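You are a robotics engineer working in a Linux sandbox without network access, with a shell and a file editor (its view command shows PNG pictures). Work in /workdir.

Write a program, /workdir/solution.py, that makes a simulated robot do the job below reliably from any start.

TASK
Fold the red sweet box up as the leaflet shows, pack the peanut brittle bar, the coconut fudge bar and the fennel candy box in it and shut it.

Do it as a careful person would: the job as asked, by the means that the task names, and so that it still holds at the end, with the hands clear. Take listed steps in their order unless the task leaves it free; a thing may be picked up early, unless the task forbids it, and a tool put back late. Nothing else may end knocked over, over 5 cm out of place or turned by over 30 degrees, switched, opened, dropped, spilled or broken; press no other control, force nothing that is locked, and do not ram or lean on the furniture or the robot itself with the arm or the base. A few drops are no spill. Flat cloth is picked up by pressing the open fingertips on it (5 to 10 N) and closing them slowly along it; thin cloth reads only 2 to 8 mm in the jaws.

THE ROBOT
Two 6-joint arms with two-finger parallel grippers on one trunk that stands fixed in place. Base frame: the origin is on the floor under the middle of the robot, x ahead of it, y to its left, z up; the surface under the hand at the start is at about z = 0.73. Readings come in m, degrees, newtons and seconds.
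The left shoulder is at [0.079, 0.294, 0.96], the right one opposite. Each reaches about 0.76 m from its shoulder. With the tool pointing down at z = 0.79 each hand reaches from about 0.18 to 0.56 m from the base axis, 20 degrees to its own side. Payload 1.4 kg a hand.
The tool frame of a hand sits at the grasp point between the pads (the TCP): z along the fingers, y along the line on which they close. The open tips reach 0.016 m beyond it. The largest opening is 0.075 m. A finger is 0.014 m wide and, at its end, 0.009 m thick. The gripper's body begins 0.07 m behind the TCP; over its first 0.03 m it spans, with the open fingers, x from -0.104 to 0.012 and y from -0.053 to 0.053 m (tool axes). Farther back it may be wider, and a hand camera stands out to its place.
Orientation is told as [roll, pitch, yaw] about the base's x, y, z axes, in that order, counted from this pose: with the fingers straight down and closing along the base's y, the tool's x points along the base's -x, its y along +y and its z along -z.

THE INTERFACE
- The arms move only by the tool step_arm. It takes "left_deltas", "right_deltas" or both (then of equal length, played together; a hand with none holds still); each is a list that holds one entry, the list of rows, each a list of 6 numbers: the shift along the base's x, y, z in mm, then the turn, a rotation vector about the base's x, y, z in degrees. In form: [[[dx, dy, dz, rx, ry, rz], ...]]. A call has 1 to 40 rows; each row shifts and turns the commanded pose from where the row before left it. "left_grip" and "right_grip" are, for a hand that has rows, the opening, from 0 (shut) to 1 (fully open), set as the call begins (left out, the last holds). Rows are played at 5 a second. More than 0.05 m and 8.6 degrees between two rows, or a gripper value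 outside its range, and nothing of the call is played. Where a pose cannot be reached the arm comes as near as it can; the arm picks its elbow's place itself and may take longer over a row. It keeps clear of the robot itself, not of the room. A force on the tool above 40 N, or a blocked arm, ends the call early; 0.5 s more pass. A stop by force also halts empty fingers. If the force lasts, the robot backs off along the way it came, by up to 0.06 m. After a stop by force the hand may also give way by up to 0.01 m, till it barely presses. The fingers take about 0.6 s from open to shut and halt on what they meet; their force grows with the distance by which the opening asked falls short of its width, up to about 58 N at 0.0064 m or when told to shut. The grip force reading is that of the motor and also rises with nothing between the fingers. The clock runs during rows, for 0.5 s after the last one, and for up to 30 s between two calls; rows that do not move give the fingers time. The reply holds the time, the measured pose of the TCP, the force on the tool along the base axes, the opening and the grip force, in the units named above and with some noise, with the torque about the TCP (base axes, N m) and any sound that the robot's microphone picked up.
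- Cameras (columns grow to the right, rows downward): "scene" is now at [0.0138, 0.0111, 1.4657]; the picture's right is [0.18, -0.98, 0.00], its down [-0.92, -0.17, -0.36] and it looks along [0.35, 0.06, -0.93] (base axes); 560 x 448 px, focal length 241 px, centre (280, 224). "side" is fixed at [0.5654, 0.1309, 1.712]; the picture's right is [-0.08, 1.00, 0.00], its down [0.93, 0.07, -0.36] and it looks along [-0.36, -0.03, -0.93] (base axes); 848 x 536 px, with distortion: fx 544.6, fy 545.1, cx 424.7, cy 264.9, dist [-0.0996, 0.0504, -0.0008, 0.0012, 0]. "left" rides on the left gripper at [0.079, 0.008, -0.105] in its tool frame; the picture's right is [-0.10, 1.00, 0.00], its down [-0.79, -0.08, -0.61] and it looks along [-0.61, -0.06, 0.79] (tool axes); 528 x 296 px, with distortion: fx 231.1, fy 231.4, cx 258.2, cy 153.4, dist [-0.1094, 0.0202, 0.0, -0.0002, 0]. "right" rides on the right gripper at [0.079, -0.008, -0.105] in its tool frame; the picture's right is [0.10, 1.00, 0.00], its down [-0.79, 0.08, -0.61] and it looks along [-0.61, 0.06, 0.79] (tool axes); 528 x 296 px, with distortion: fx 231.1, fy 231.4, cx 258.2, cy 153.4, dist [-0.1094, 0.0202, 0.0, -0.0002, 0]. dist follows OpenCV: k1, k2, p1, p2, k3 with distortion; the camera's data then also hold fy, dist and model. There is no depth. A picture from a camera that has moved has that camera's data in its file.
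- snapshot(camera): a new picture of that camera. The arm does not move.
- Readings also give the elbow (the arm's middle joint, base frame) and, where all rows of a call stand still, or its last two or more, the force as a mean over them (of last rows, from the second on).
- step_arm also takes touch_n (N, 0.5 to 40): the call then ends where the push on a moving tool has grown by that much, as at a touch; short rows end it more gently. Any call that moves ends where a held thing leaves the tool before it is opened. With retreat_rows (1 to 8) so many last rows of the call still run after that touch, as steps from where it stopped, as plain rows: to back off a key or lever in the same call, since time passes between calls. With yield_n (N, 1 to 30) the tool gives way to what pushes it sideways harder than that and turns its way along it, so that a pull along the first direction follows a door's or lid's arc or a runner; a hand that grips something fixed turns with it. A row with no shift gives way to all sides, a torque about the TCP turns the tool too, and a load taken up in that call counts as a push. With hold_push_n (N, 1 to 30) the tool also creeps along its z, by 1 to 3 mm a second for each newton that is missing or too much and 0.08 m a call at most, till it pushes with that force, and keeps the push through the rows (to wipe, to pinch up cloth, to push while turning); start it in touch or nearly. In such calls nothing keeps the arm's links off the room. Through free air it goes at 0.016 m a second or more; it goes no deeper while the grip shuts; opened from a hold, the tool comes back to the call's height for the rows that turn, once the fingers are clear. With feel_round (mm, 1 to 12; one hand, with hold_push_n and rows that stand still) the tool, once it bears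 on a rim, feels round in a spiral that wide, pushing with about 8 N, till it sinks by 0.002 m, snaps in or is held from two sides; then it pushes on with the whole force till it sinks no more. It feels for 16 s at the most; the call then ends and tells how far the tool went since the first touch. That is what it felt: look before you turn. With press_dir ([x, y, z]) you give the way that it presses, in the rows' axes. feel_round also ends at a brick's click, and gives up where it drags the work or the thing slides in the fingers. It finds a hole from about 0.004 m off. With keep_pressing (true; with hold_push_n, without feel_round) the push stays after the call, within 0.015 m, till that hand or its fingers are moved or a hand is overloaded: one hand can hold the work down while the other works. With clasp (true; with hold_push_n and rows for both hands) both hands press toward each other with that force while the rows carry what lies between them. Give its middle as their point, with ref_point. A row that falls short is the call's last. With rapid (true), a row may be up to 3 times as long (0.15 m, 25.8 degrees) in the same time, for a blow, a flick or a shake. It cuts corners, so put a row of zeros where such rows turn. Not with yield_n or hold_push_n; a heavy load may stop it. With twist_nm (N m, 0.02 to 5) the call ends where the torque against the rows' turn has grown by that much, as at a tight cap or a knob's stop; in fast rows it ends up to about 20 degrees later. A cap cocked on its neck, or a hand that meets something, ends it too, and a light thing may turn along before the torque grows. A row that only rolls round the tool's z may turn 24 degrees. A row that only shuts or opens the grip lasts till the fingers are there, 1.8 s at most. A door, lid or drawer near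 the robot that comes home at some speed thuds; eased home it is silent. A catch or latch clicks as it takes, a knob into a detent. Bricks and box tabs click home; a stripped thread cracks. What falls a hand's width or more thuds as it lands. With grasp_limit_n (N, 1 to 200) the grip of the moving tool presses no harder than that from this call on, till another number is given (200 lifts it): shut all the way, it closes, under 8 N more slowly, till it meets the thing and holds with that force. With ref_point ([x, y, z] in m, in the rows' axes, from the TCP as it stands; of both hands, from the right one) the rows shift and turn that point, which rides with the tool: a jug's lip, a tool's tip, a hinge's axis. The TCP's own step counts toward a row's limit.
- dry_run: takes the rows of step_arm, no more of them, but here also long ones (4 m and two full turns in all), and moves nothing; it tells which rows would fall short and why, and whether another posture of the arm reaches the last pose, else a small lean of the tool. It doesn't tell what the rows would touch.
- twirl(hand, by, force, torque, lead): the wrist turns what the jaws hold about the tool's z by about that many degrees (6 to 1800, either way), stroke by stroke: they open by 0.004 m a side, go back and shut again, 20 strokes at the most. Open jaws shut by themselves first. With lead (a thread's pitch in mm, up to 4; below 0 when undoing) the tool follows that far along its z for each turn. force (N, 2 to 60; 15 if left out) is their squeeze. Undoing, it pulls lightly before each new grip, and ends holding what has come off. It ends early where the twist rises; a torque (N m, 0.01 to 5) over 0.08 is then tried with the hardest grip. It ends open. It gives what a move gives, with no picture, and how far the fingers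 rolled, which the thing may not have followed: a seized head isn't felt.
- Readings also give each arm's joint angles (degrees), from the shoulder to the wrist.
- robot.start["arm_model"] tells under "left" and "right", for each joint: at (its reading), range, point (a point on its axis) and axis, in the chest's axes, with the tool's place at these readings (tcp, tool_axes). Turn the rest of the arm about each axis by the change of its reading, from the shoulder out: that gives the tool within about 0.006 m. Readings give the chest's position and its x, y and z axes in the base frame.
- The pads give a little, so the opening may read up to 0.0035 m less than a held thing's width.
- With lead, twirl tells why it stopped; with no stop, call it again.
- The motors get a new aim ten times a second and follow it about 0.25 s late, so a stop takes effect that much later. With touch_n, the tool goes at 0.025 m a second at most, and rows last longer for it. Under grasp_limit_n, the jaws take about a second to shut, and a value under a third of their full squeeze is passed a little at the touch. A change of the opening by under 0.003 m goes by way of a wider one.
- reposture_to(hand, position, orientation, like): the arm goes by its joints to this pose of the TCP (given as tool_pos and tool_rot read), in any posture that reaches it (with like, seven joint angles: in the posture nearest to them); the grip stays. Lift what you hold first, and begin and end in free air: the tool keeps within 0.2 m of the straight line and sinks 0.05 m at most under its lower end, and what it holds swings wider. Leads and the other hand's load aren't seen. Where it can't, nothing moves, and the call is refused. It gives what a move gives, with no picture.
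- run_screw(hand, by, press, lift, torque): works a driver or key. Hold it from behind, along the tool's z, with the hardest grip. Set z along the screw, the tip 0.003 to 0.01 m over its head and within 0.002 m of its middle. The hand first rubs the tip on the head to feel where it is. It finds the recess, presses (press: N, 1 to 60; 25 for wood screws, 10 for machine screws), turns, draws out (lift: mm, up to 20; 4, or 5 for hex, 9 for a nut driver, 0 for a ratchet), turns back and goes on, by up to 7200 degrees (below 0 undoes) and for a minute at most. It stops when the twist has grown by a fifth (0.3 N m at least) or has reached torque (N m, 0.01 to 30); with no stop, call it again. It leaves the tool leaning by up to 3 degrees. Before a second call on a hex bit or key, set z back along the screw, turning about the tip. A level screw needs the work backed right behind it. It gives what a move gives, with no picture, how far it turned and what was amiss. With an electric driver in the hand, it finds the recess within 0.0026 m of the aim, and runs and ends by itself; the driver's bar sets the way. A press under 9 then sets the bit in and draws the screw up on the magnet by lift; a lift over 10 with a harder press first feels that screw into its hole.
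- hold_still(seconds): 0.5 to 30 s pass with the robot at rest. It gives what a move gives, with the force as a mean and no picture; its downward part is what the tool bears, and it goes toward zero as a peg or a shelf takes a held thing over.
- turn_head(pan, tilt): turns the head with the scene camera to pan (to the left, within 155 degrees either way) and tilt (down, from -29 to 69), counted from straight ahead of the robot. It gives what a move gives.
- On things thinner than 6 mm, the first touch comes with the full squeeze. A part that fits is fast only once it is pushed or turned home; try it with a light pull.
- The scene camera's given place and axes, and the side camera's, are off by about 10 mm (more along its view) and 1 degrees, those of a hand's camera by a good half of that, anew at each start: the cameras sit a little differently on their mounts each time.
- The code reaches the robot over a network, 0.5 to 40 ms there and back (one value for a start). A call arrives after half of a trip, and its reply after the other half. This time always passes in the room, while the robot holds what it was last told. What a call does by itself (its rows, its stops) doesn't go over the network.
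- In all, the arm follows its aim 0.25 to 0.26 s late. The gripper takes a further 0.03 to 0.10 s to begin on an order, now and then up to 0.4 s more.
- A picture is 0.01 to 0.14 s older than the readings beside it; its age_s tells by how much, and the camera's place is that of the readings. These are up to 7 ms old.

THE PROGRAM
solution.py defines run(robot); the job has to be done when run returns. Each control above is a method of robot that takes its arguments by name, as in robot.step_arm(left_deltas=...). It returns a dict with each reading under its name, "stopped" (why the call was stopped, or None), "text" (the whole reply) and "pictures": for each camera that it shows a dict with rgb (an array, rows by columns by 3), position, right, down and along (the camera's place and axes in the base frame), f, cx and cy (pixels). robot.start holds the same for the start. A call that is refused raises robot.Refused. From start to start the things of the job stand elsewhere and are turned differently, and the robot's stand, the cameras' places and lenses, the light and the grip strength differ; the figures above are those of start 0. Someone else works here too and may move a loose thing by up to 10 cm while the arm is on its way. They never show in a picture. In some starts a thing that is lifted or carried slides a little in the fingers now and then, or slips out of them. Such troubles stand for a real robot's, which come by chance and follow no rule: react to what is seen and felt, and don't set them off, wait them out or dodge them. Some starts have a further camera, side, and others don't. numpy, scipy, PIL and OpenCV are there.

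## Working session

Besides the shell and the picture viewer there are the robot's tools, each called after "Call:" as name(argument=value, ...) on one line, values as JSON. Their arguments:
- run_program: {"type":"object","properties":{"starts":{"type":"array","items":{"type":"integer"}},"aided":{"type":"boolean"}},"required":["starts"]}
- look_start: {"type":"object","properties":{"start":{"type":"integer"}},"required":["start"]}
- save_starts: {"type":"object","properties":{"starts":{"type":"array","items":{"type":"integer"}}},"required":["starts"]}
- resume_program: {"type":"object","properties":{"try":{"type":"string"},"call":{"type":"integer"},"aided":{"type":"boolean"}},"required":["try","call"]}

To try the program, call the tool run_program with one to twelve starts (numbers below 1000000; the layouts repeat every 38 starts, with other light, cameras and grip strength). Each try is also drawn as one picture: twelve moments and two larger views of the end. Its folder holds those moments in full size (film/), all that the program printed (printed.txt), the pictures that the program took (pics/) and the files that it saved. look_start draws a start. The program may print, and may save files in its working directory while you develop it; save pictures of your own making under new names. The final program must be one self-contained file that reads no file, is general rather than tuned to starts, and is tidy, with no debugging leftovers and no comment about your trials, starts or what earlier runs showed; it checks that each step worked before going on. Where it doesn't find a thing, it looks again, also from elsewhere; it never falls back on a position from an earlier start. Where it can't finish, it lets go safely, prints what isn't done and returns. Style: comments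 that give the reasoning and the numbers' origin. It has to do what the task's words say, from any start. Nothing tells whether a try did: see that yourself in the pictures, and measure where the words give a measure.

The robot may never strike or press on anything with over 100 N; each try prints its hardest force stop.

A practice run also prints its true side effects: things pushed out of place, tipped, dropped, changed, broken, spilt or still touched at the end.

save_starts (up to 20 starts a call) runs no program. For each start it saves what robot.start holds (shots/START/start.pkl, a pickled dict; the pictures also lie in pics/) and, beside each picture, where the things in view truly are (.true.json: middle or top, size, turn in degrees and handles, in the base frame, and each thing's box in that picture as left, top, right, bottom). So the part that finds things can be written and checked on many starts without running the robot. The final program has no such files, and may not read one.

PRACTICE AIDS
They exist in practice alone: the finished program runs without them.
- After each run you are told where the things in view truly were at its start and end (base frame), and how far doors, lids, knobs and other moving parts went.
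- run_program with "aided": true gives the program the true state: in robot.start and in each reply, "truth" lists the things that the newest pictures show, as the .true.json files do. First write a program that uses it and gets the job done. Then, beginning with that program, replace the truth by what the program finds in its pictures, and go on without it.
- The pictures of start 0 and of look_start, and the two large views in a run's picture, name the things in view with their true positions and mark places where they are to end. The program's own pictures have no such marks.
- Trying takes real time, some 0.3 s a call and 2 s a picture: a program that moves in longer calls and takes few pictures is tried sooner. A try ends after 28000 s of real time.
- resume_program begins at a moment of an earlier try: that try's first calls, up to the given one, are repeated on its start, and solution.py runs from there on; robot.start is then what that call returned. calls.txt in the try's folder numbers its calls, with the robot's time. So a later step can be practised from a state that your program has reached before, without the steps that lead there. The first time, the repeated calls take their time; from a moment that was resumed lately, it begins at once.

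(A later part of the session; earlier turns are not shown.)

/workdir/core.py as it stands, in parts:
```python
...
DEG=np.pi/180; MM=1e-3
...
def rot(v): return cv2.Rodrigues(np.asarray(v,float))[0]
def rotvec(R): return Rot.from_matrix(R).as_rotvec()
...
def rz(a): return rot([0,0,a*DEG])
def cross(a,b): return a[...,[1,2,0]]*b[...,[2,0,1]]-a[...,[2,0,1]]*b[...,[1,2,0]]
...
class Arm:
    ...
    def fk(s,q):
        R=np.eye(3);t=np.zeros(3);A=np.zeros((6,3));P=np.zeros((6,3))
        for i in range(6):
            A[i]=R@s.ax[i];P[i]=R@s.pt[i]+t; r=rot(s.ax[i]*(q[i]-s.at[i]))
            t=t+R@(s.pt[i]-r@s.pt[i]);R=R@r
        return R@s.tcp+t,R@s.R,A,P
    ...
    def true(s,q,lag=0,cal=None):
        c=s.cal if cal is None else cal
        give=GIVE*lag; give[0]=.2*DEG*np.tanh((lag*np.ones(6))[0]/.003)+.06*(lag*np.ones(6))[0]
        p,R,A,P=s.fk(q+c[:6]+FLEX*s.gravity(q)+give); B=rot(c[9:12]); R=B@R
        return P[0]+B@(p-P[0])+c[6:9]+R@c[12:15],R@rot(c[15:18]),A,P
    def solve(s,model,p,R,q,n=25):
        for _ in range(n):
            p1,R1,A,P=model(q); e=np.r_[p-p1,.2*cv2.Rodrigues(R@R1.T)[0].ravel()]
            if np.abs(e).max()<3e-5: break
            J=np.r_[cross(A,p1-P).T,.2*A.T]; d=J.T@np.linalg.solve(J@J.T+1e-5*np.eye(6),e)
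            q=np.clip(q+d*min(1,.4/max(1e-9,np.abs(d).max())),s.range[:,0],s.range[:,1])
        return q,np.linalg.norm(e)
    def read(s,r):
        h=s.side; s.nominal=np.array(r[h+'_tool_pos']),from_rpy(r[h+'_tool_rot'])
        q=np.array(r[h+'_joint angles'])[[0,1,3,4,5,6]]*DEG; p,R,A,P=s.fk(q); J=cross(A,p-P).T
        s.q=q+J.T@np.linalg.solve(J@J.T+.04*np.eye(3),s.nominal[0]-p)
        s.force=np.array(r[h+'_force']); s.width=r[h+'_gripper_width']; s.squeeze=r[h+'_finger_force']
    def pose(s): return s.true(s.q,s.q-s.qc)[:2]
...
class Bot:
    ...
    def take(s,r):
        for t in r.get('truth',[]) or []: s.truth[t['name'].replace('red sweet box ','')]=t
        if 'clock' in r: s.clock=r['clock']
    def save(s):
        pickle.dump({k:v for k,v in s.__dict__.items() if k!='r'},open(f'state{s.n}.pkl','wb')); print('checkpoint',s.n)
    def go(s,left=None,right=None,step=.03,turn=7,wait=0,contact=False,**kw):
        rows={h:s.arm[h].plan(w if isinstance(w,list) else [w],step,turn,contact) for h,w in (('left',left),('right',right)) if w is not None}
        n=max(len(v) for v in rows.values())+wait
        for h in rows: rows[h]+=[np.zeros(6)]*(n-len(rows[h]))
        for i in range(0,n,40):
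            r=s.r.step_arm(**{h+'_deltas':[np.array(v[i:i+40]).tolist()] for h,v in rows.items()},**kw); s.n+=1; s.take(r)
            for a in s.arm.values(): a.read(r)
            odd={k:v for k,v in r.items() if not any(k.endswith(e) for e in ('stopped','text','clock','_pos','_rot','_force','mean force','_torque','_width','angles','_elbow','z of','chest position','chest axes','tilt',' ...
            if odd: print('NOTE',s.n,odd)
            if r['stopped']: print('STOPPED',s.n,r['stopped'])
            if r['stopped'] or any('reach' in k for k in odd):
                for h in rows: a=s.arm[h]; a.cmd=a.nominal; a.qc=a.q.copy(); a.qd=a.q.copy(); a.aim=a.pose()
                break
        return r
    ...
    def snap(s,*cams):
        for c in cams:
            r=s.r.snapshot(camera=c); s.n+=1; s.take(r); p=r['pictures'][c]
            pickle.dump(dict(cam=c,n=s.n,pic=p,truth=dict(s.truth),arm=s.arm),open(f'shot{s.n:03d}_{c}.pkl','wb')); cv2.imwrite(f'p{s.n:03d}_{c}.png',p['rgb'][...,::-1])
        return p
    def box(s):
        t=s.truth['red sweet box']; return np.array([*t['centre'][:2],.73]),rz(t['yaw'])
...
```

View /workdir/v/m0.png

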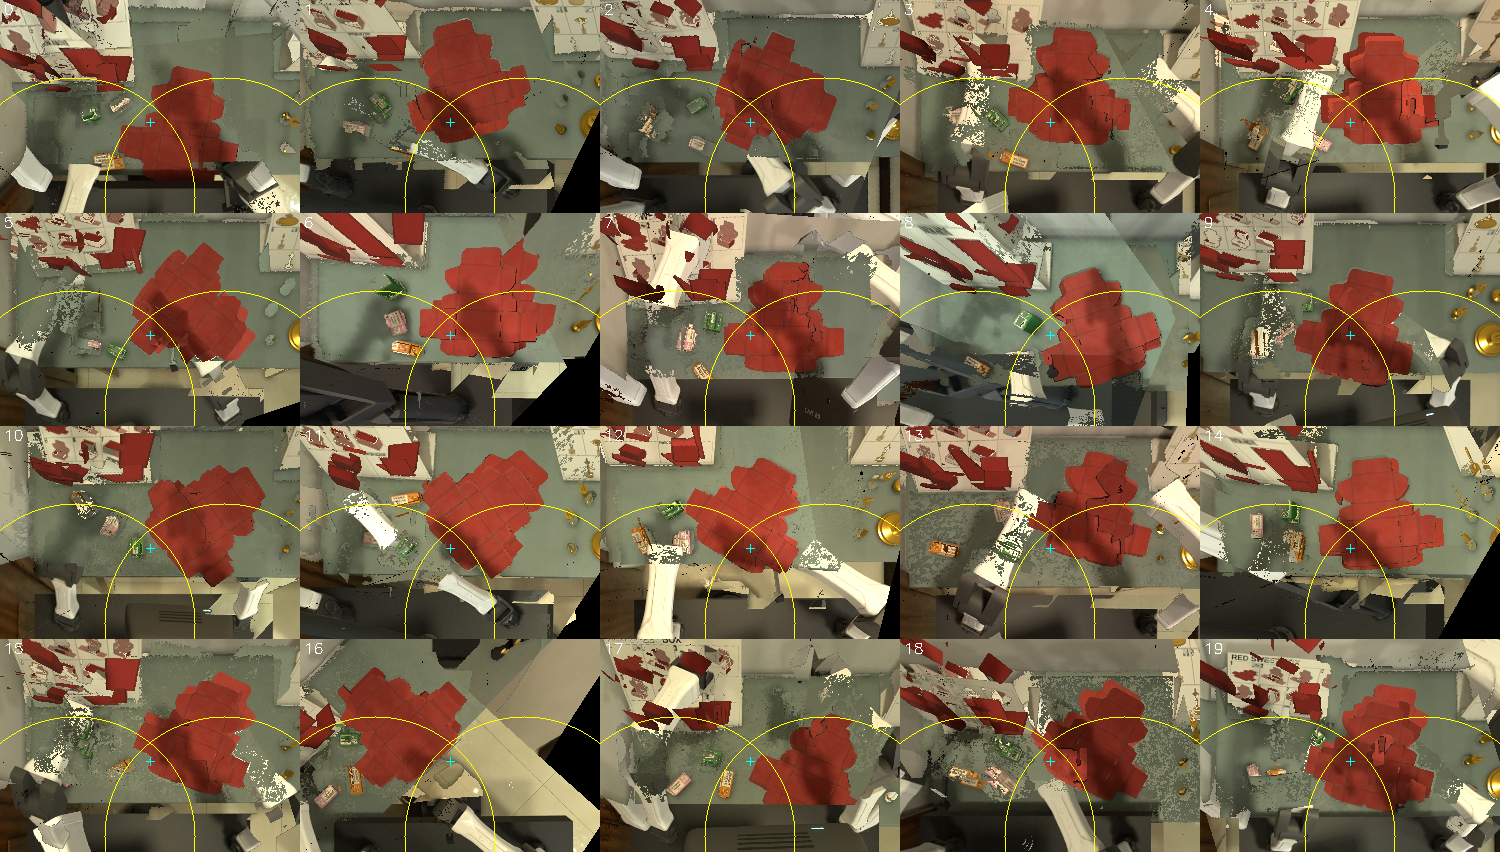

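View /workdir/v/m1.png

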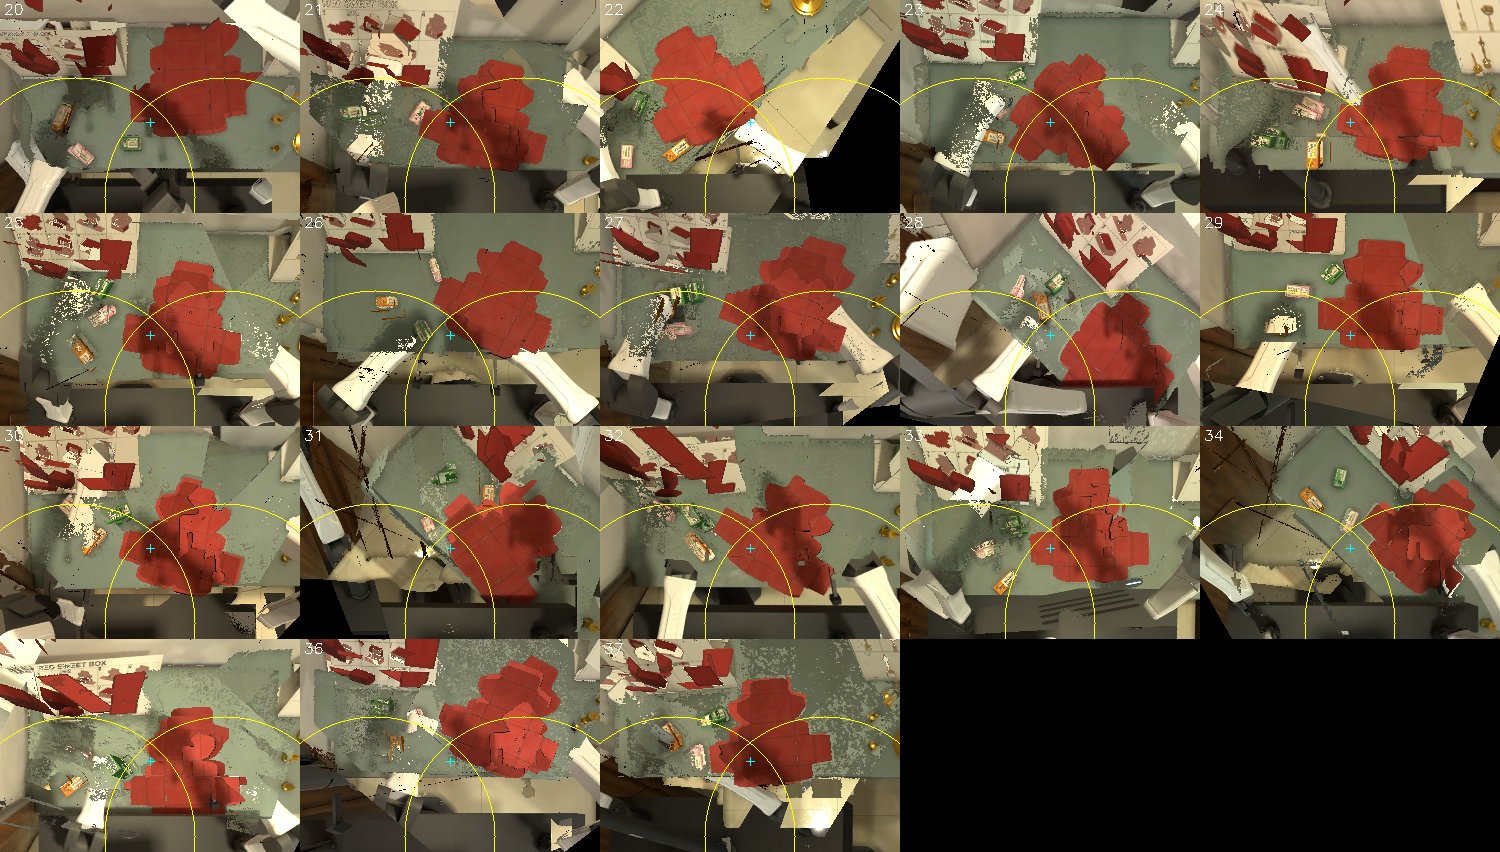

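```bash
cd /workdir && cat > model.py <<'E'
from core import *
TABLE=.73
def mirror(P): return [(-x,y) for x,y in P][::-1]
def both(P): return P+mirror(P)
def flip(P): return [(x,-y) for x,y in P][::-1]
EAR=[(89.9,62.8),(142,62.8),(145.3,65.5),(145.3,106),(123,119.5),(89.9,122.8)]
# name: parent, point on the crease, direction from the crease to the free end, outline
PANELS={'base':(None,(0,0),(0,0),both([(93.3,-59),(93.3,59)])),
 'front':('base',(0,-59),(0,-1),both([(0,-113.5),(7.4,-116.6),(10.5,-124),(89.9,-123.5),(89.9,-59)])),
 'back':('base',(0,59),(0,1),both([(89.9,59),(89.9,123.8)])),
 'lid':('back',(0,123.8),(0,1),both([(82,123.8),(82,238.5)])),
 'flap':('lid',(0,238.5),(0,1),both([(78.3,238.5),(78.3,279),(75.8,288),(69,294.8),(60,297.3)]))}
for s,n in ((1,'R'),(-1,'L')):
    m=(lambda P:P) if s>0 else mirror
    PANELS.update({'fear'+n:('front',(89.9*s,0),(s,0),m(flip(EAR))),'bear'+n:('back',(89.9*s,0),(s,0),m(EAR)),
     'outer'+n:('base',(93.3*s,0),(s,0),m([(93.3,-60.3),(158.3,-60.3),(158.3,60.3),(93.3,60.3)])),
     'top'+n:('outer'+n,(158.3*s,0),(s,0),m([(158.3,-56),(165.1,-56),(165.1,56),(158.3,56)])),
     'inner'+n:('top'+n,(165.1*s,0),(s,0),m([(165.1,-56),(228.5,-54),(228.5,54),(165.1,56)])),
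     'wing'+n:('lid',(82*s,0),(s,0),m([(82,126.5),(95,129.5),(108,137.5),(124,153.5),(138.5,175),(138.5,212.5),(82,232)]))})
TRUTH={'front':'front wall','back':'back wall','lid':'lid','flap':'tuck flap'}
for n,w in (('R','right'),('L','left')): TRUTH.update({'fear'+n:w+' front ear','bear'+n:w+' back ear','outer'+n:w+' outer wall','top'+n:w+' wall top','inner'+n:w+' inner wall','wing'+n:w+' lid wing'})
def frames(ang):
    """flat blank (mm) -> box frame (mm), for each panel"""
    F={}
    for n,(par,c,d,_) in PANELS.items():
        if par is None: F[n]=(np.zeros(3),np.eye(3)); continue
        r=rot(np.array([d[1],-d[0],0])*ang.get(n,0)*DEG); c=np.array([*c,1.5]); t,R=F[par]; F[n]=(t+R@(c-r@c),R@r)
    return F
def tool(z,y):
    z=np.array(z,float); z/=np.linalg.norm(z); y=np.array(y,float); y-=z*(y@z); y/=np.linalg.norm(y); return np.c_[np.cross(y,z),y,z]
def hand_points(w):
    P=[];L=[]
    for s in (1,-1):
        for z,x0,x1,t in ((16,-5,6,9),(8,-11,6,9),(0,-19,6,9),(-13,-30,6,9),(-26,-41,6,13),(-40,-52,6,19),(-55,-65,6,19)):
            for x in np.linspace(x0,x1,int((x1-x0)/12)+2):
                for y in (0,t): P.append((x,s*(w/2+y),z)); L.append('finger')
    for z in (-70,-85,-100,-130,-160):
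        for a in np.arange(0,360,20)*DEG:
            r=(58,53) if z>-105 else (40,40); P.append((-45+r[0]*np.cos(a),r[1]*np.sin(a),z)); L.append('body')
    for x in (-70,-45,-20): P.append((x,0,-70)); L.append('body')
    for x in (30,50): P.append((x,0,-120)); L.append('cam')
    a=np.array([-.61,0,.79]); u=np.array([.79,0,.61])
    for i in (-21,21):
        for j in (-21,21):
            for k in (0,-25): P.append(np.array([79,j,-105])+i*u+k*a); L.append('cam')
    return np.array(P,float),np.array(L)
def panel_dist(X,name,F):
    t,R=F[name]; Y=(X-t)@R; V=np.array(PANELS[name][3],float); E=np.roll(V,-1,0)-V
    d=Y[:,None,:2]-V; u=np.clip((d*E).sum(2)/np.maximum((E*E).sum(1),1e-9),0,1); e=np.linalg.norm(d-u[...,None]*E,axis=2).min(1)
    c=E[:,0]*d[...,1]-E[:,1]*d[...,0]; y0=V[:,1]<=Y[:,1,None]; y1=np.roll(y0,-1,1); ins=((y0&~y1&(c>0)).sum(1)-(~y0&y1&(c<0)).sum(1))!=0
    return np.hypot(np.where(ins,0,e),Y[:,2]-1.5)-1.5
E
cat > plan.py <<'E'
from model import *
d=pickle.load(open('/workdir/shots/3/start.pkl','rb')); ARM={h:Arm(h,d) for h in ('left','right')}
def ik_all(h,p,R):
    """closed form; returns list of q (rad)"""
    a=ARM[h]; out=[]
    z=R[:,2]; w=p-.0442*R[:,0]-.1663*z   # J5/J6 crossing
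    j1=np.array([.06,.3 if h=='left' else -.3]); v=w[:2]-j1; b=np.arctan2(v[1],v[0]); r=np.hypot(*v)
    seed=np.array([0,30,90,60,90,0])*DEG
    for q6 in (0,-1.5,1.5):
      for q4 in (60,-30):
        q=seed.copy(); q[0]=b if h=='right' else -b; q[5]=q6; q[3]=q4*DEG
        q,e=a.solve(a.fk,p,R,q,60)
        if e<1e-3 and not any(np.abs(q-o).max()<.05 for o in out): out.append(q)
    return out
def margin(h,q): r=ARM[h].range; return np.minimum(q-r[:,0],r[:,1]-q).min()/DEG
def follow(h,poses,box):
    """poses in box frame (mm); box=(x,y,lid direction deg). best min joint margin over branches"""
    Rb=rz(box[2]-90); pb=np.array([box[0],box[1],TABLE]); W=[(pb+Rb@p*MM,Rb@R) for p,R in poses]; a=ARM[h]; best=(-99,None)
    for q in ik_all(h,*W[0]):
        Q=[]
        for p,R in W:
            q,e=a.solve(a.fk,p,R,q,40)
            if e>1e-3: break
            Q.append(q)
        m=min(margin(h,q) for q in Q) if len(Q)==len(W) else len(Q)-len(W)
        if m>best[0]: best=(m,np.array(Q)/DEG)
    return best
def clear(p,R,w,ang,skip=()):
    P,L=hand_points(w); X=p+P@R.T; F=frames(ang); o={'table':X[L!='finger',2].min()}
    for n in PANELS:
        if n not in skip: o[n]=panel_dist(X,n,F).min()
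    k=min(o,key=o.get); return k,round(float(o[k]))
def on(panel,ang,tip,z,y,pt=(0,0,16)):
    t,R=frames(ang)[panel]; Rt=R@tool(z,y); return t+R@np.array(tip,float)-Rt@np.array(pt,float),Rt
if __name__=='__main__':
    for box in ((.41,-.085,-4),(.38,-.1,0),(.38,-.1,-25),(.38,-.1,-45),(.44,-.1,-45)):
      print(box)
      for h in ('right','left'):
       for sy in (1,-1):
        o=[]
        for ph in (-45,-30,-15,0,15,30,45):
            A=np.arange(40,146,15); ps=[on('front',{'front':a},(35*(1 if h=='right' else -1),-81,1.5),(-np.sin(ph*DEG),np.cos(ph*DEG),0),(0,0,sy)) for a in A]
            m,Q=follow(h,ps,box); c=min((clear(*p,3,{'front':a},('front','fearR','fearL')) for p,a in zip(ps,A)),key=lambda c:c[1])
            o.append(f'{ph}:{m:.0f},{c[0]}{c[1]}')
        print('  ',h,sy,o)
E
time python3 plan.py
```

```text
(0.41, -0.085, -4)
   right 1 ['-45:-99,outerL-1', '-30:-99,base1', '-15:-99,base2', '0:-99,base3', '15:-1,base2', '30:-99,table-2', '45:-99,table-19']
   right -1 ['-45:-4,table-19', '-30:-3,table-2', '-15:-2,base2', '0:-2,base3', '15:-1,base2', '30:-1,base1', '45:-99,innerR-1']
   left 1 ['-45:-1,innerL-1', '-30:-2,base1', '-15:-2,base2', '0:-3,base3', '15:-4,base2', '30:-6,table-2', '45:-99,table-19']
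   left -1 ['-45:-7,table-19', '-30:-7,table-2', '-15:-99,base2', '0:-99,base3', '15:-99,base2', '30:-99,base1', '45:-99,outerR-1']
(0.38, -0.1, 0)
   right 1 ['-45:-99,outerL-1', '-30:-99,base1', '-15:-99,base2', '0:-99,base3', '15:-99,base2', '30:-99,table-2', '45:-99,table-19']
   right -1 ['-45:-3,table-19', '-30:-2,table-2', '-15:-2,base2', '0:-1,base3', '15:-1,base2', '30:-99,base1', '45:-99,innerR-1']
   left 1 ['-45:14,innerL-1', '-30:-1,base1', '-15:-2,base2', '0:-3,base3', '15:-4,base2', '30:-99,table-2', '45:-99,table-19']
   left -1 ['-45:-99,table-19', '-30:-99,table-2', '-15:-99,base2', '0:-99,base3', '15:-99,base2', '30:-99,base1', '45:-99,outerR-1']
(0.38, -0.1, -25)
   right 1 ['-45:-99,outerL-1', '-30:-99,base1', '-15:-99,base2', '0:-99,base3', '15:-99,base2', '30:-99,table-2', '45:-99,table-19']
   right -1 ['-45:-99,table-19', '-30:-3,table-2', '-15:-2,base2', '0:-1,base3', '15:11,base2', '30:18,base1', '45:-99,innerR-1']
   left 1 ['-45:-2,innerL-1', '-30:-2,base1', '-15:-3,base2', '0:-3,base3', '15:-4,base2', '30:-4,table-2', '45:-6,table-19']
   left -1 ['-45:-2,table-19', '-30:-2,table-2', '-15:-2,base2', '0:-3,base3', '15:-99,base2', '30:-99,base1', '45:-99,outerR-1']
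(0.38, -0.1, -45)
   right 1 ['-45:-99,outerL-1', '-30:-99,base1', '-15:-99,base2', '0:-99,base3', '15:-99,base2', '30:-99,table-2', '45:-99,table-19']
   right -1 ['-45:-99,table-19', '-30:-99,table-2', '-15:-1,base2', '0:16,base3', '15:34,base2', '30:28,base1', '45:18,innerR-1']
   left 1 ['-45:-3,innerL-1', '-30:-3,base1', '-15:-3,base2', '0:-3,base3', '15:-3,base2', '30:-3,table-2', '45:-4,table-19']
   left -1 ['-45:-3,table-19', '-30:-3,table-2', '-15:-3,base2', '0:-3,base3', '15:-3,base2', '30:-3,base1', '45:-4,outerR-1']
(0.44, -0.1, -45)
   right 1 ['-45:-99,outerL-1', '-30:-99,base1', '-15:-99,base2', '0:-99,base3', '15:-99,base2', '30:-99,table-2', '45:-99,table-19']
   right -1 ['-45:-99,table-19', '-30:-99,table-2', '-15:-2,base2', '0:-1,base3', '15:26,base2', '30:28,base1', '45:25,innerR-1']
   left 1 ['-45:-4,innerL-1', '-30:-4,base1', '-15:-4,base2', '0:-4,base3', '15:-4,base2', '30:-4,table-2', '45:-4,table-19']
   left -1 ['-45:-4,table-19', '-30:-4,table-2', '-15:-4,base2', '0:-4,base3', '15:-4,base2', '30:-4,base1', '45:-4,outerR-1']
real	0m38.033s
user	0m37.884s
sys	0m0.189s
```

```bash
cd /workdir && python3 -c "
import pickle,numpy as np
np.set_printoptions(precision=4,suppress=True)
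for s in (3,4):
  d=pickle.load(open(f'shots/{s}/start.pkl','rb'))
  for h in ('left','right'):
    m=d['arm_model'][h]
    for k in m: print(s,h,k,np.array(m[k]).tolist())
"; cat runs/016_start3/printed.txt | head -40
```

```text
3 left at [11.63, 6.97, 0.0, 92.35, 80.32, 89.83, 11.52]
3 left range [[-148.0, 173.0], [-88.0, 118.0], [0.0, 0.0], [2.0, 175.0], [-88.0, 88.0], [2.0, 178.0], [-118.0, 118.0]]
3 left point [[0.06, 0.3, -0.0409], [0.0796, 0.2959, 0.0], [0.0796, 0.2959, 0.0], [0.111, 0.2895, 0.262], [0.3573, 0.2388, 0.2816], [0.3964, 0.2308, 0.2078], [0.3579, 0.2386, 0.1723]]
3 left axis [[0.0, 0.0, -1.0], [0.2015, 0.9795, 0.0], [0.0, 0.0, 0.0], [0.2015, 0.9795, 0.0], [0.2015, 0.9795, 0.0], [0.9795, -0.2015, 0.0062], [-0.0055, 0.0041, 1.0]]
3 left slides [False, False, False, False, False, False, False]
3 left tcp [0.3147, 0.2381, 0.041]
3 left tool_axes [[-1.0, 0.0018, -0.0055], [0.0018, 1.0, -0.0041], [0.0055, -0.0041, -1.0]]
3 right at [34.96, 22.41, 0.0, 86.09, 70.96, 89.94, 34.72]
3 right range [[-148.0, 173.0], [-88.0, 118.0], [0.0, 0.0], [2.0, 175.0], [-88.0, 88.0], [2.0, 178.0], [-118.0, 118.0]]
3 right point [[0.06, -0.3, -0.0409], [0.0764, -0.2885, 0.0], [0.0764, -0.2885, 0.0], [0.1589, -0.2308, 0.2441], [0.3649, -0.0868, 0.2232], [0.3978, -0.0638, 0.1496], [0.3657, -0.0862, 0.1139]]
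3 right axis [[0.0, 0.0, 1.0], [-0.5731, 0.8195, 0.0], [0.0, 0.0, 0.0], [-0.5731, 0.8195, 0.0], [-0.5731, 0.8195, 0.0], [-0.8195, -0.573, -0.0094], [0.0071, 0.0063, -1.0]]
3 right slides [False, False, False, False, False, False, False]
3 right tcp [0.3226, -0.0855, -0.0174]
3 right tool_axes [[-1.0, -0.0042, -0.0071], [-0.0042, 1.0, 0.0062], [0.0071, 0.0063, -1.0]]
4 left at [18.33, 16.68, 0.0, 93.77, 69.2, 90.27, 18.2]
4 left range [[-148.0, 173.0], [-88.0, 118.0], [0.0, 0.0], [2.0, 175.0], [-88.0, 88.0], [2.0, 178.0], [-118.0, 118.0]]
4 left point [[0.06, 0.3, -0.0409], [0.079, 0.2937, 0.0], [0.079, 0.2937, 0.0], [0.1509, 0.2698, 0.2529], [0.3887, 0.191, 0.2235], [0.4267, 0.1785, 0.1497], [0.3894, 0.191, 0.1142]]
4 left axis [[0.0, 0.0, -1.0], [0.3146, 0.9492, 0.0], [0.0, 0.0, 0.0], [0.3146, 0.9492, 0.0], [0.3146, 0.9492, 0.0], [0.9492, -0.3145, 0.006], [-0.0072, -0.0025, 1.0]]
4 left slides [False, False, False, False, False, False, False]
4 left tcp [0.3464, 0.1914, -0.0171]
4 left tool_axes [[-1.0, 0.0024, -0.0072], [0.0024, 1.0, 0.0025], [0.0072, 0.0025, -1.0]]
4 right at [32.1, 17.44, 0.0, 81.2, 80.9, 90.35, 31.91]
4 right range [[-148.0, 173.0], [-88.0, 118.0], [0.0, 0.0], [2.0, 175.0], [-88.0, 88.0], [2.0, 178.0], [-118.0, 118.0]]
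4 right point [[0.06, -0.3, -0.0409], [0.0769, -0.2894, 0.0], [0.0769, -0.2894, 0.0], [0.1439, -0.2473, 0.2519], [0.3568, -0.1138, 0.2744], [0.3908, -0.0925, 0.2007], [0.3577, -0.1135, 0.1651]]
4 right axis [[0.0, 0.0, 1.0], [-0.5314, 0.8471, 0.0], [0.0, 0.0, 0.0], [-0.5314, 0.8471, 0.0], [-0.5314, 0.8471, 0.0], [-0.8471, -0.5314, -0.0082], [0.0102, -0.0008, -0.9999]]
4 right slides [False, False, False, False, False, False, False]
4 right tcp [0.315, -0.1138, 0.0337]
4 right tool_axes [[-0.9999, -0.0033, -0.0102], [-0.0033, 1.0, -0.0008], [0.0102, -0.0008, -0.9999]]
16  r at [  70.  -128.6    4.3] err [-0.5 -3.4  0.9] [12.4 -0.7  0.4] F [ 1. -3. 11.] w 74.9 fw=7 box [0.413, -0.085, 0.731] -94.0 0
16  l at [-69.5  34.6   6.2] err [ 0.2 -1.1 21. ] [-1.2 -1.5  0. ] F [-3. -7.  7.] w 0.0 fw=7 box [0.413, -0.085, 0.731] -94.0 0
17  r at [  72.1 -127.4    3.4] err [  0.5 -14.8   7.7] [ 9.7 -2.1  1.3] F [  1. -10.  23.] w 75.0 fw=7 box [0.413, -0.085, 0.731] -94.0 0
18 20 r at [  72.2 -127.3    3.9] err [  1.2 -16.5  -4.9] [ 8. -1.  1.] F [-1. -5.  2.] w 75.0 fw=7 box [0.413, -0.085, 0.731] -94.0 0
19 35 r at [  71.9 -119.3   10.5] err [  4.9 -12.9  -9.9] [ 9.  -1.2  0.6] F [ 1. -2. -3.] w 75.0 fw=11 box [0.415, -0.087, 0.732] -93.0 0
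20 50 r at [  59.5 -105.7   25. ] err [-1.8 -4.5 -4. ] [10.7 -0.4  0.5] F [-3.  1. -3.] w 75.0 fw=9 box [0.419, -0.089, 0.731] -91.0 0
21 70 r at [ 61.1 -82.   31.4] err [-1.2 -2.9 -6.7] [11.6 -0.7 -0.1] F [ 2. -3.  0.] w 75.0 fw=9 box [0.419, -0.089, 0.731] -91.0 0
22 70 r at [  57.4 -105.2    7.4] err [-3.9  0.8 -0.4] [13.3 -1.2  0.4] F [ 1. -0.  7.] w 74.7  box [0.419, -0.089, 0.731] -91.0 0
23 90 r at [ 62.2 -69.3  34.8] err [-1.  -2.9 -5.7] [11.8 -1.   0.1] F [ 1. -2.  1.] w 75.0 fw=6 box [0.419, -0.089, 0.731] -91.0 0
24 90 r at [  59.4 -106.3   10.1] err [-2.1 -2.5 -4.6] [12.4 -1.2  0.6] F [0. 0. 4.] w 74.9 fw=3 box [0.419, -0.089, 0.731] -91.0 0
25 110 r at [ 63.7 -51.6  32.5] err [-0.5 -3.5 -5.8] [11.6 -1.   0. ] F [ 2. -2.  1.] w 75.0 fw=6 box [0.419, -0.089, 0.731] -91.0 0
26 110 r at [  59.5 -105.    14.1] err [-2.  -4.4 -6.9] [11.9 -1.3  0.1] F [1. 1. 1.] w 75.0 fw=6 box [0.419, -0.089, 0.731] -91.0 0
27 130 r at [ 64.1 -37.7  24.2] err [-0.7 -2.6 -7. ] [11.7 -0.8  0.1] F [ 1. -2.  1.] w 75.0 fw=6 box [0.419, -0.089, 0.731] -91.0 0
28 130 r at [ 58.8 -99.   22.8] err [-2.9 -3.1 -3.5] [12.5 -0.7  0.5] F [-1.  2.  1.] w 75.0 fw=6 box [0.419, -0.089, 0.731] -91.0 0
29 150 r at [ 65.4 -27.2  13.6] err [ 0.1 -1.9 -6.6] [11.9 -1.1 -0. ] F [ 2. -4.  2.] w 75.0 fw=6 box [0.419, -0.089, 0.731] -91.0 0
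31 150 r at [ 59.  -93.8  27.2] err [-3.  -3.  -3.9] [12.4 -0.8  0.5] F [-2.  3. -0.] w 75.0 fw=6 box [0.419, -0.089, 0.731] -91.0 0
32 170 r at [ 65.  -23.1   6.2] err [-0.6 -3.4 -0.7] [11.9 -1.1  0. ] F [ 2. -6.  7.] w 75.0 fw=6 box [0.419, -0.089, 0.731] -91.0 0
33 170 r at [ 60.7 -88.6  29.7] err [-1.5 -3.6 -5.4] [12.1 -1.   0.2] F [-3.  3. -2.] w 75.0 fw=6 box [0.419, -0.089, 0.731] -91.0 0
34 185 r at [ 64.9 -23.2   4.8] err [-0.8 -4.4  8.4] [11.6 -1.   0.2] F [ 2. -8. 16.] w 74.9 fw=6 box [0.419, -0.089, 0.731] -91.0 0
35 185 r at [ 60.9 -83.6  32.2] err [-1.6 -3.5 -5.1] [12.1 -0.9  0.2] F [-2.  3. -1.] w 75.0 fw=6 box [0.419, -0.089, 0.731] -91.0 0
36  r at [ 62.2 -56.3  62.1] err [-1.5 -3.8 -5.1] [12.1 -0.9  0.3] F [-1.  2. -2.] w 75.0 fw=6 box [0.419, -0.089, 0.731] -91.0 0
37  r at [ 62.1 -56.6  62.2] err [-1.6 -4.1 -5. ] [12.1 -0.9  0.3] F [-0.  2. -1.] w 75.0 fw=6 box [0.419, -0.089, 0.731] -91.0 0
38  r at [ 61.3 -56.9  62.2] err [-1.4 -4.4 -5.1] [12.1 -0.9  0.3] F [-1.  2. -1.] w 75.0 fw=6 box [0.419, -0.09, 0.731] -91.0 0
checkpoint 39
```

```bash
cd /workdir && python3 - <<'E'
import re
s=open('core.py').read()
s=s.replace("    def read(s,r):","""    def ik(s,p,R):
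        sg=1 if s.side=='right' else -1; x,y,z=R.T; w=p-.044*x-.1663*z-(.06,-.3*sg,.96); b=np.arctan2(w[1],w[0]); r=np.array([np.cos(b),np.sin(b),0]); l=np.array([-r[1],r[0],0])
        th=np.arctan2(z@r,z[2])%(2*np.pi); e1=np.cos(th)*r-(0,0,np.sin(th)); u=np.array([np.hypot(w[0],w[1])-.02-.074*np.sin(th),w[2]-.074*np.cos(th)])
        a,f=.264,np.hypot(.06,.245); c=(u@u-a*a-f*f)/(2*a*f); e=np.arccos(np.clip(c,-1,1))
        q2=np.arctan2(u[0],u[1])-np.arctan2(f*np.sin(e),a+f*np.cos(e)); q3=e+np.arctan2(.06,.245)
        return np.array([sg*b,q2,q3 if c<1 else -1,th-q2-q3,np.arccos(np.clip(sg*(z@l),-1,1)),sg*np.arctan2(-e1@y,e1@x)])
    def margin(s,q):
        lo=s.range[:,0].copy(); lo[2]=25*DEG
        return np.minimum(q-lo,s.range[:,1]-q).min()/DEG
    def joints(s,p,R):
        q,e=s.solve(s.true,p,R,np.clip(s.ik(p,R),s.range[:,0]+.1,s.range[:,1]-.1))
        if e>.002: print('   joints',s.side,np.round(e*1000,1),np.round(q/DEG))
        return q
    def swing(s,p,R):
        q0=s.joints(*s.aim); q1=s.joints(p,R); n=int(np.abs(q1-q0).max()/DEG/5)+1
        return [s.true(q0+(q1-q0)*t)[:2] for t in np.arange(1,n+1)/n]
    def read(s,r):""")
s=s.replace("    def box(s):","""    def hold(s,t):
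        r=s.r.hold_still(seconds=t); s.n+=1; s.take(r)
        for a in s.arm.values(): a.read(r)
    def box(s):
        t=s.truth['red sweet box']; c=np.array([*t['centre'][:2],.73]); y=t['yaw']
        L,Rr=s.truth.get('left outer wall'),s.truth.get('right outer wall')
        if L and Rr and 'pivot' in L:
            d=np.array(Rr['centre'])-L['centre']; y2=np.arctan2(d[1],d[0])/DEG
            if abs((y2-y+180)%360-180)<1: y=y2
        return c,rz(y)
    def box0(s):""")
s=s.replace("if r['stopped']: print('STOPPED',s.n,r['stopped'])","""if r['stopped']: print('STOPPED',s.n,r['stopped'])
            for h in rows:
                a=s.arm[h]; e=np.linalg.norm(rotvec(a.cmd[1]@a.nominal[1].T))/DEG
                if i+40>=n and e>7: print('   OFF',s.n,h,np.round((a.cmd[0]-a.nominal[0])/MM),round(e,1),np.round((a.qc-a.q)/DEG,1))""")
open('core.py','w').write(s)
s=open('plan.py').read()
a=s.index('def ik_all'); b=s.index('def clear')
s=s[:a]+'''def follow(h,poses,box):
    Rb=rz(box[2]-90); pb=np.array([box[0],box[1],TABLE]); a=ARM[h]
    Q=np.array([a.ik(pb+Rb@p*MM,Rb@R) for p,R in poses]); lo=a.range[:,0].copy(); lo[2]=25*DEG
    M=np.minimum(Q-lo,a.range[:,1]-Q).min(0)/DEG
    return f'{M.min():.0f}J{M.argmin()+1}',Q/DEG
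'''+s[b:s.index("if __name__")]
s=s.replace(s[s.index('def on('):],'')
open('plan.py','w').write(s)
open('model.py','a').write('''def on(panel,ang,tip,z,y,pt=(0,0,16)):
    t,R=frames(ang)[panel]; Rt=R@tool(z,y); return t+R@np.array(tip,float)-Rt@np.array(pt,float),Rt
def at(P,R,pt=(0,0,16)): return np.array(P,float)-R@np.array(pt,float),R
def turned(pose,c,w):
    r=rot(np.array(w,float)*DEG); c=np.array(c,float); return c+r@(pose[0]-c),r@pose[1]
def shifted(pose,d): return pose[0]+d,pose[1]
def backed(pose,d): return pose[0]-d*pose[1][:,2],pose[1]
sin=lambda a:np.sin(a*DEG)
cos=lambda a:np.cos(a*DEG)
''')
E
cat > t17.py <<'E'
from plan import *
for h,a in ARM.items():
    for _ in range(3):
        q=np.random.uniform([-40,0,40,-60,20,-100],[40,60,140,80,160,100])*DEG; print(np.round((a.ik(*a.fk(q)[:2])-q)/DEG,2))
for box in ((.38,-.1,-25),(.38,-.1,-40),(.44,-.1,-40),(.33,-.12,-40),(.41,-.12,-55)):
    print(box)
    for ph in (0,15,30):
        R=tool((-sin(ph),0,-cos(ph)),(0,-1,0)); p0=at((35,-52,3),R,(0,-37.5,16))
        st=[turned(p0,(0,-52,3),(-t,0,0)) for t in range(0,61,10)]
        pin=lambda a,b=0:turned(on('front',{'front':a},(35,-81,1.5),(-sin(ph),cos(ph),0),(0,0,-1)),(0,59,1.5),(-b,0,0))
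        print(' pitch',ph,'straddle',follow('right',st,box)[0],'pinch',follow('right',[pin(a) for a in range(40,146,15)],box)[0],'book',[follow('right',[pin(62,b)],box)[0] for b in (30,60,90,100,110,120,130)])
E
python3 t17.py
```

```text
[ 0.01  0.04  0.   -0.05  0.    0.02]
[ 0.   -0.03  0.09 -0.06  0.01  0.01]
[-0.01  0.02  0.03 -0.04 -0.   -0.  ]
[ 0.    0.02  0.03 -0.05 -0.    0.01]
[ 0.    0.01  0.05 -0.05 -0.01  0.01]
[ 0.01  0.04 -0.02 -0.02 -0.01  0.01]
(0.38, -0.1, -25)
 pitch 0 straddle -8J4 pinch -7J4 book ['40J4', '-2J4', '-82J3', '-82J3', '-82J3', '-82J3', '-82J3']
 pitch 15 straddle 8J4 pinch 11J4 book ['55J3', '14J4', '-82J3', '-82J3', '-82J3', '-82J3', '-82J3']
 pitch 30 straddle 27J4 pinch 18J3 book ['40J3', '30J4', '-82J3', '-82J3', '-82J3', '-82J3', '-82J3']
(0.38, -0.1, -40)
 pitch 0 straddle 8J4 pinch 10J4 book ['39J4', '9J4', '-82J3', '-82J3', '-82J3', '-82J3', '-82J3']
 pitch 15 straddle 31J5 pinch 32J4 book ['56J3', '28J4', '-37J4', '-82J3', '-82J3', '-82J3', '-82J3']
 pitch 30 straddle 24J5 pinch 28J5 book ['38J3', '46J5', '-6J4', '-38J4', '-82J3', '-82J3', '-82J3']
(0.44, -0.1, -40)
 pitch 0 straddle -15J4 pinch -82J3 book ['33J4', '-9J4', '-82J3', '-82J3', '-82J3', '-82J3', '-82J3']
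 pitch 15 straddle 15J4 pinch 16J4 book ['54J4', '17J4', '-82J3', '-82J3', '-82J3', '-82J3', '-82J3']
 pitch 30 straddle 24J5 pinch 28J5 book ['51J3', '41J4', '-82J3', '-82J3', '-82J3', '-82J3', '-82J3']
(0.33, -0.12, -40)
 pitch 0 straddle 19J4 pinch 21J4 book ['45J4', '17J4', '-31J4', '-82J3', '-82J3', '-82J3', '-82J3']
 pitch 15 straddle 31J5 pinch 36J5 book ['43J3', '33J4', '-15J4', '-37J4', '-82J3', '-82J3', '-82J3']
 pitch 30 straddle 19J3 pinch 20J3 book ['27J3', '46J5', '1J4', '-20J4', '-45J4', '-82J3', '-82J3']
(0.41, -0.12, -55)
 pitch 0 straddle 19J4 pinch 20J4 book ['37J4', '15J4', '-82J3', '-82J3', '-82J3', '-82J3', '-82J3']
 pitch 15 straddle 27J5 pinch 32J5 book ['59J4', '37J4', '-12J4', '-82J3', '-82J3', '-82J3', '-82J3']
 pitch 30 straddle 25J5 pinch 29J5 book ['43J3', '48J5', '16J4', '-10J4', '-82J3', '-82J3', '-83J4']
```

```bash
cd /workdir && cat >> model.py <<'E'
class Dev(Bot):
    """poses in the box frame, mm"""
    def begin(s,start):
        cal=pickle.load(open('/workdir/v/cal18.pkl','rb'))
        for h,a in s.arm.items(): a.cal=cal[start,h]; a.aim=a.pose()
        s.locate()
    def locate(s): s.pb,s.Rb=s.box()
    def W(s,pose): return s.pb+s.Rb@pose[0]*MM,s.Rb@pose[1]
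    def B(s,pose): return s.Rb.T@(pose[0]-s.pb)/MM,s.Rb.T@pose[1]
    def aim(s,h): return s.B(s.arm[h].aim)
    def mv(s,h,*poses,grip=None,**kw):
        if grip is not None: kw[h+'_grip']=grip/75
        return s.go(**{h:[s.W(p) for p in poses] or [s.arm[h].aim]},**kw)
    def swing(s,h,pose,grip=None,**kw):
        if grip is not None: kw[h+'_grip']=grip/75
        return s.go(**{h:s.arm[h].swing(*s.W(pose))},step=.05,turn=8.5,**kw)
    def sh(s,h,tag='',pt=(0,0,16)):
        a=s.arm[h]; p,R=s.B(a.pose()); pa,Ra=s.aim(h); pt=np.array(pt,float); t=s.truth['red sweet box']; pb,Rb=s.box()
        an=' '.join(f"{k}={s.truth[n]['now']:.0f}" for k,n in TRUTH.items() if n in s.truth and abs(s.truth[n].get('now',0))>.9)
        print(s.n,f'{s.clock:.0f}s',tag,h[0],np.round(p+R@pt).astype(int),'err',np.round(p+R@pt-pa-Ra@pt).astype(int),np.round(rotvec(R@Ra.T)/DEG).astype(int),'F',np.round(s.Rb.T@a.force).astype(int),f'w{a.width*1000:.1f}/{a.squeeze:.0f}',an,'| box',np.round(s.Rb.T@(np.array(t['centre'])-s.pb)/MM).astype(int),round(rotvec(Rb@s.Rb.T)[2]/DEG,1),t['tilt'])
E
cat > solution.py <<'E'
import sys; sys.path.insert(0,'/workdir')
from model import *
def run(robot):
    b=Dev(robot); b.begin(3); h='right'
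    # drag
    R=tool((0,0,-1),(0,-1,0)); R=rz(-45)@R
    b.swing(h,at((0,0,40),R)); b.mv(h,at((0,0,8),R),step=.01); b.mv(h,at((0,0,-12),R),step=.005,contact=True); b.sh(h,'press')
    b.pb=np.array([.39,-.11,.73]); b.Rb=rz(-130)
    b.mv(h,at((0,0,-12),R),step=.006,turn=2.5,contact=True,wait=1); b.sh(h,'dragged')
    b.mv(h,at((0,0,40),R),step=.01); b.sh(h,'up'); b.locate()
    ph=15; R=tool((-sin(ph),0,-cos(ph)),(0,-1,0)); A=(0,37.5,16); Bf=(0,-37.5,16); X=35
    b.swing(h,at((X,-128,30),rx(-6)@R,A)); b.mv(h,at((X,-128,8),rx(-6)@R,A),step=.006); b.sh(h,'over',A)
    b.mv(h,at((X,-128,-4),rx(-6)@R,A),step=.004,contact=True); b.sh(h,'A down',A)
    b.mv(h,at((X,-128,-25),rx(-3)@R,A),step=.006,contact=True); b.sh(h,'B down',A)
    b.mv(h,grip=0,grasp_limit_n=10,wait=5,contact=True); b.sh(h,'shut',A); b.save()
    w=b.arm[h].width*1000; Bf=(0,-w/2-9,16); p,Rr=b.aim(h); c=p+Rr@Bf
    for t in (15,30,45,55):
        b.mv(h,*[turned((p,Rr),c,(-u,0,0)) for u in np.linspace(t-15+5,t,3)],turn=3,step=.006,contact=True); b.sh(h,f'tilt {t}',Bf)
    b.snap('side'); b.hold(3)
    b.mv(h,grip=75,wait=3,contact=True); b.sh(h,'open')
    b.mv(h,shifted(b.aim(h),(0,0,30)),shifted(b.aim(h),(0,0,100)),step=.02); b.sh(h,'up'); b.locate(); b.save()
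    pin=lambda a,r=22:on('front',{'front':a},(X,-59-r,1.5),(-sin(ph),cos(ph),0),(0,0,-1))
    b.swing(h,shifted(pin(45,80),(0,0,30)),grip=35); b.mv(h,pin(45,80),pin(45,30),step=.012); b.sh(h,'round')
    b.mv(h,pin(45,24),grip=0,grasp_limit_n=50,wait=6); b.sh(h,'pinched')
    for a in (70,95,120,145):
        b.mv(h,*[shifted(pin(u,24),(0,0,-a/12)) for u in np.linspace(a-20,a,5)],turn=5,contact=True); b.sh(h,f'fold {a}')
    b.snap('side'); b.hold(10); b.sh(h,'held')
    b.mv(h,*[shifted(pin(u,24),(0,0,-3)) for u in np.linspace(140,87,11)],turn=5,contact=True); b.sh(h,'back'); b.save()
    b.mv(h,grip=30,wait=3,contact=True); b.sh(h,'open')
E
echo
```

```text
(no output)
```

Call:
run_program(starts=[3], aided=true)

```text
start 3: the program ran to its end; ended at 75 s after 29 calls; force stops 4, the hardest at 55 N; side effects: none; picture: runs/020_start3/film.png
truly, at the start (base frame, m): red sweet box middle [0.414, -0.085, 0.731], turned -94.0 degrees; peanut brittle bar middle [0.222, 0.152, 0.738], turned 72.0 degrees; red sweet box inside top [0.418, -0.085, 0.733], turned -94.0 degrees; coconut fudge bar middle [0.377, 0.342, 0.738], turned -89.0 degrees; fennel candy box middle [0.375, 0.215, 0.739], turned -135.0 degrees; red sweet box front wall middle [0.323, -0.079, 0.731], turned to 0.0 degrees (shut 90.0, open 0.0); red sweet box right front ear middle [0.316, -0.195, 0.731], turned to -0.0 degrees (shut 90.0, open 0.0); red sweet box left front ear middle [0.332, 0.037, 0.731], turned to -0.0 degrees (shut 90.0, open 0.0); red sweet box right outer wall middle [0.405, -0.211, 0.731], turned to -0.0 degrees (shut 90.0, open 0.0); red sweet box left outer wall middle [0.422, 0.041, 0.731], turned to -0.0 degrees (shut 90.0, open 0.0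); red sweet box right wall top middle [0.403, -0.246, 0.731], turned to 0.0 degrees (shut 90.0, open 0.0); red sweet box back wall middle [0.505, -0.091, 0.731], turned to -0.0 degrees (shut 90.0, open 0.0); red sweet box left wall top middle [0.425, 0.077, 0.731], turned to 0.0 degrees (shut 90.0, open 0.0); red sweet box right inner wall middle [0.4, -0.282, 0.731], turned to 0.0 degrees (shut 90.0, open 0.0); red sweet box right back ear middle [0.496, -0.207, 0.731], turned to 0.0 degrees (shut 90.0, open 0.0); red sweet box left back ear middle [0.512, 0.025, 0.731], turned to 0.0 degrees (shut 90.0, open 0.0)
truly, at the end (base frame, m): red sweet box middle [0.417, -0.064, 0.732], turned -97.0 degrees; peanut brittle bar middle [0.222, 0.152, 0.738], turned 72.0 degrees; red sweet box inside top [0.421, -0.064, 0.733], turned -97.0 degrees; coconut fudge bar middle [0.377, 0.342, 0.738], turned -89.0 degrees; fennel candy box middle [0.375, 0.215, 0.739], turned -135.0 degrees; red sweet box front wall middle [0.327, -0.053, 0.732], turned to 0.8 degrees (shut 90.0, open 0.0); red sweet box right front ear middle [0.314, -0.168, 0.732], turned to 1.0 degrees (shut 90.0, open 0.0); red sweet box right outer wall middle [0.402, -0.189, 0.732], turned to 0.0 degrees (shut 90.0, open 0.0); red sweet box right wall top middle [0.398, -0.225, 0.732], turned to 0.0 degrees (shut 90.0, open 0.0); red sweet box right inner wall middle [0.394, -0.26, 0.732], turned to -0.0 degrees (shut 90.0, open 0.0); red sweet box left front ear middle [0.342, 0.062, 0.732], turned to 0.6 degrees (shut 90.0, open 0.0); red sweet box back wall middle [0.508, -0.075, 0.732], turned to -0.0 degrees (shut 90.0, open 0.0); red sweet box right back ear middle [0.493, -0.19, 0.732], turned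 to 0.5 degrees (shut 90.0, open 0.0); red sweet box left outer wall middle [0.433, 0.061, 0.732], turned to 0.1 degrees (shut 90.0, open 0.0); red sweet box left wall top middle [0.437, 0.097, 0.732], turned to -0.0 degrees (shut 90.0, open 0.0); red sweet box left back ear middle [0.521, 0.041, 0.732], turned to 0.5 degrees (shut 90.0, open 0.0)
truly, parts that move: red sweet box front wall turns from 90 (shut) to 0 (open) degrees: 0 at the start, 0 to 0.8 on the way, 0.8 at the end; red sweet box right front ear turns from 90 (shut) to 0 (open) degrees: -0 at the start, -0 to 1 on the way, 1 at the end; red sweet box left front ear turns from 90 (shut) to 0 (open) degrees: -0 at the start, -0 to 0.8 on the way, 0.6 at the end; red sweet box right outer wall turns from 90 (shut) to 0 (open) degrees: -0 at the start, -0 to 0.6 on the way, 0 at the end; red sweet box left outer wall turns from 90 (shut) to 0 (open) degrees: -0 at the start, -0 to 0.4 on the way, 0.1 at the end; red sweet box right wall top turns from 90 (shut) to 0 (open) degrees: 0 at the start, 0 to 0.2 on the way, 0 at the end; red sweet box back wall turns from 90 (shut) to 0 (open) degrees: -0 at the start, -0 to -0 on the way, -0 at the end; red sweet box left wall top turns from 90 (shut) to 0 (open) degrees: 0 at the start, -0.2 to 0 on the way, -0 at the end
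ardest at 55 N'}
NOTE 20 {'right hand out of reach, approached as far as the arm can': "row 1 (row 1: the arm would meet the robot's body; short by 0.017 m and 2.0 degrees)", 'stops so far': '3, the hardest at 55 N'}
20 48s round r [  36 -116   85] err [0 0 0] [0 0 0] F [1 1 1] w35.7/0  | box [0 0 2] 0.0 0
NOTE 21 {'right hand out of reach, approached as far as the arm can': "row 1 (row 1: the arm would meet the robot's body; short by 0.031 m and 1.0 degrees)", 'stops so far': '3, the hardest at 55 N'}
21 49s pinched r [  36 -115   85] err [0 0 0] [0 0 0] F [0 1 2] w11.7/0  | box [0 0 2] 0.0 0
NOTE 22 {'right hand out of reach, approached as far as the arm can': "row 1 (row 1: the arm would meet the robot's body; short by 0.033 m and 2.0 degrees)", 'stops so far': '3, the hardest at 55 N'}
   OFF 22 right [ 65.  -2. -56.] 23.9 [-24.6  13.2 -13.4   5.1 -32.  -10.3]
22 50s fold 70 r [  36 -115   85] err [0 0 0] [0 0 0] F [1 0 0] w0.1/41  | box [0 0 2] 0.0 0
NOTE 23 {'stops so far': '3, the hardest at 55 N'}
23 53s fold 95 r [ 35 -56  19] err [0 1 1] [0 0 0] F [ 2 -4  1] w0.1/41  | box [0 0 2] 0.0 0
NOTE 24 {'stops so far': '3, the hardest at 55 N'}
24 55s fold 120 r [ 35 -46  14] err [0 1 2] [0 0 0] F [ 3 -5  1] w0.1/41  | box [0 0 2] 0.0 0
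   ik right 13.3 [ 22.  78.  49.  88.  54. -66.]
   ik right 45.4 [ 21.  82.  42.  88.  53. -68.]
   ik right 103.2 [ 21.  89.  26.  88.  52. -69.]
NOTE 25 {'stops so far': '4, the hardest at 55 N', 'stopped in row 9 (right hand)': 'the force on the tool passed its limit at 40 N (the readings are from after the stop); the commanded pose is now the measured one'}
STOPPED 25 stopped in row 9 (right hand): the force on the tool passed its limit at 40 N (the readings are from after the stop); the commanded pose is now the measured one
   OFF 25 right [ 21.  -3. -49.] 8.0 [ -0.5  13.7 -18.3   4.    1.8  -7.7]
25 57s fold 145 r [ 1  6 10] err [0 0 0] [0 0 0] F [-1  2  0] w0.1/0 fearR=1 | box [-29  41   2] 0.0 0
27 68s held r [1 7 9] err [0 1 0] [0 1 1] F [-1  0  0] w0.1/0 fearR=1 | box [-29  41   1] 0.0 0
   ik right 6.1 [ 21.  77.  48.  88.  53. -65.]
   ik right 17.6 [ 22.  76.  50.  88.  54. -66.]
NOTE 28 {'stops so far': '4, the hardest at 55 N'}
28 73s back r [ 38 -62  20] err [ 3 -2 -3] [ 0 -1  1] F [-3  4 -3] w0.1/0 fearR=1 | box [-15  11   2] 0.2 0
checkpoint 28
NOTE 29 {'stops so far': '4, the hardest at 55 N'}
29 75s open r [ 38 -62  20] err [ 3 -2 -3] [ 0 -1  1] F [-1  1  0] w30.0/0 fearR=1 | box [-15  11   2] 0.2 0
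```

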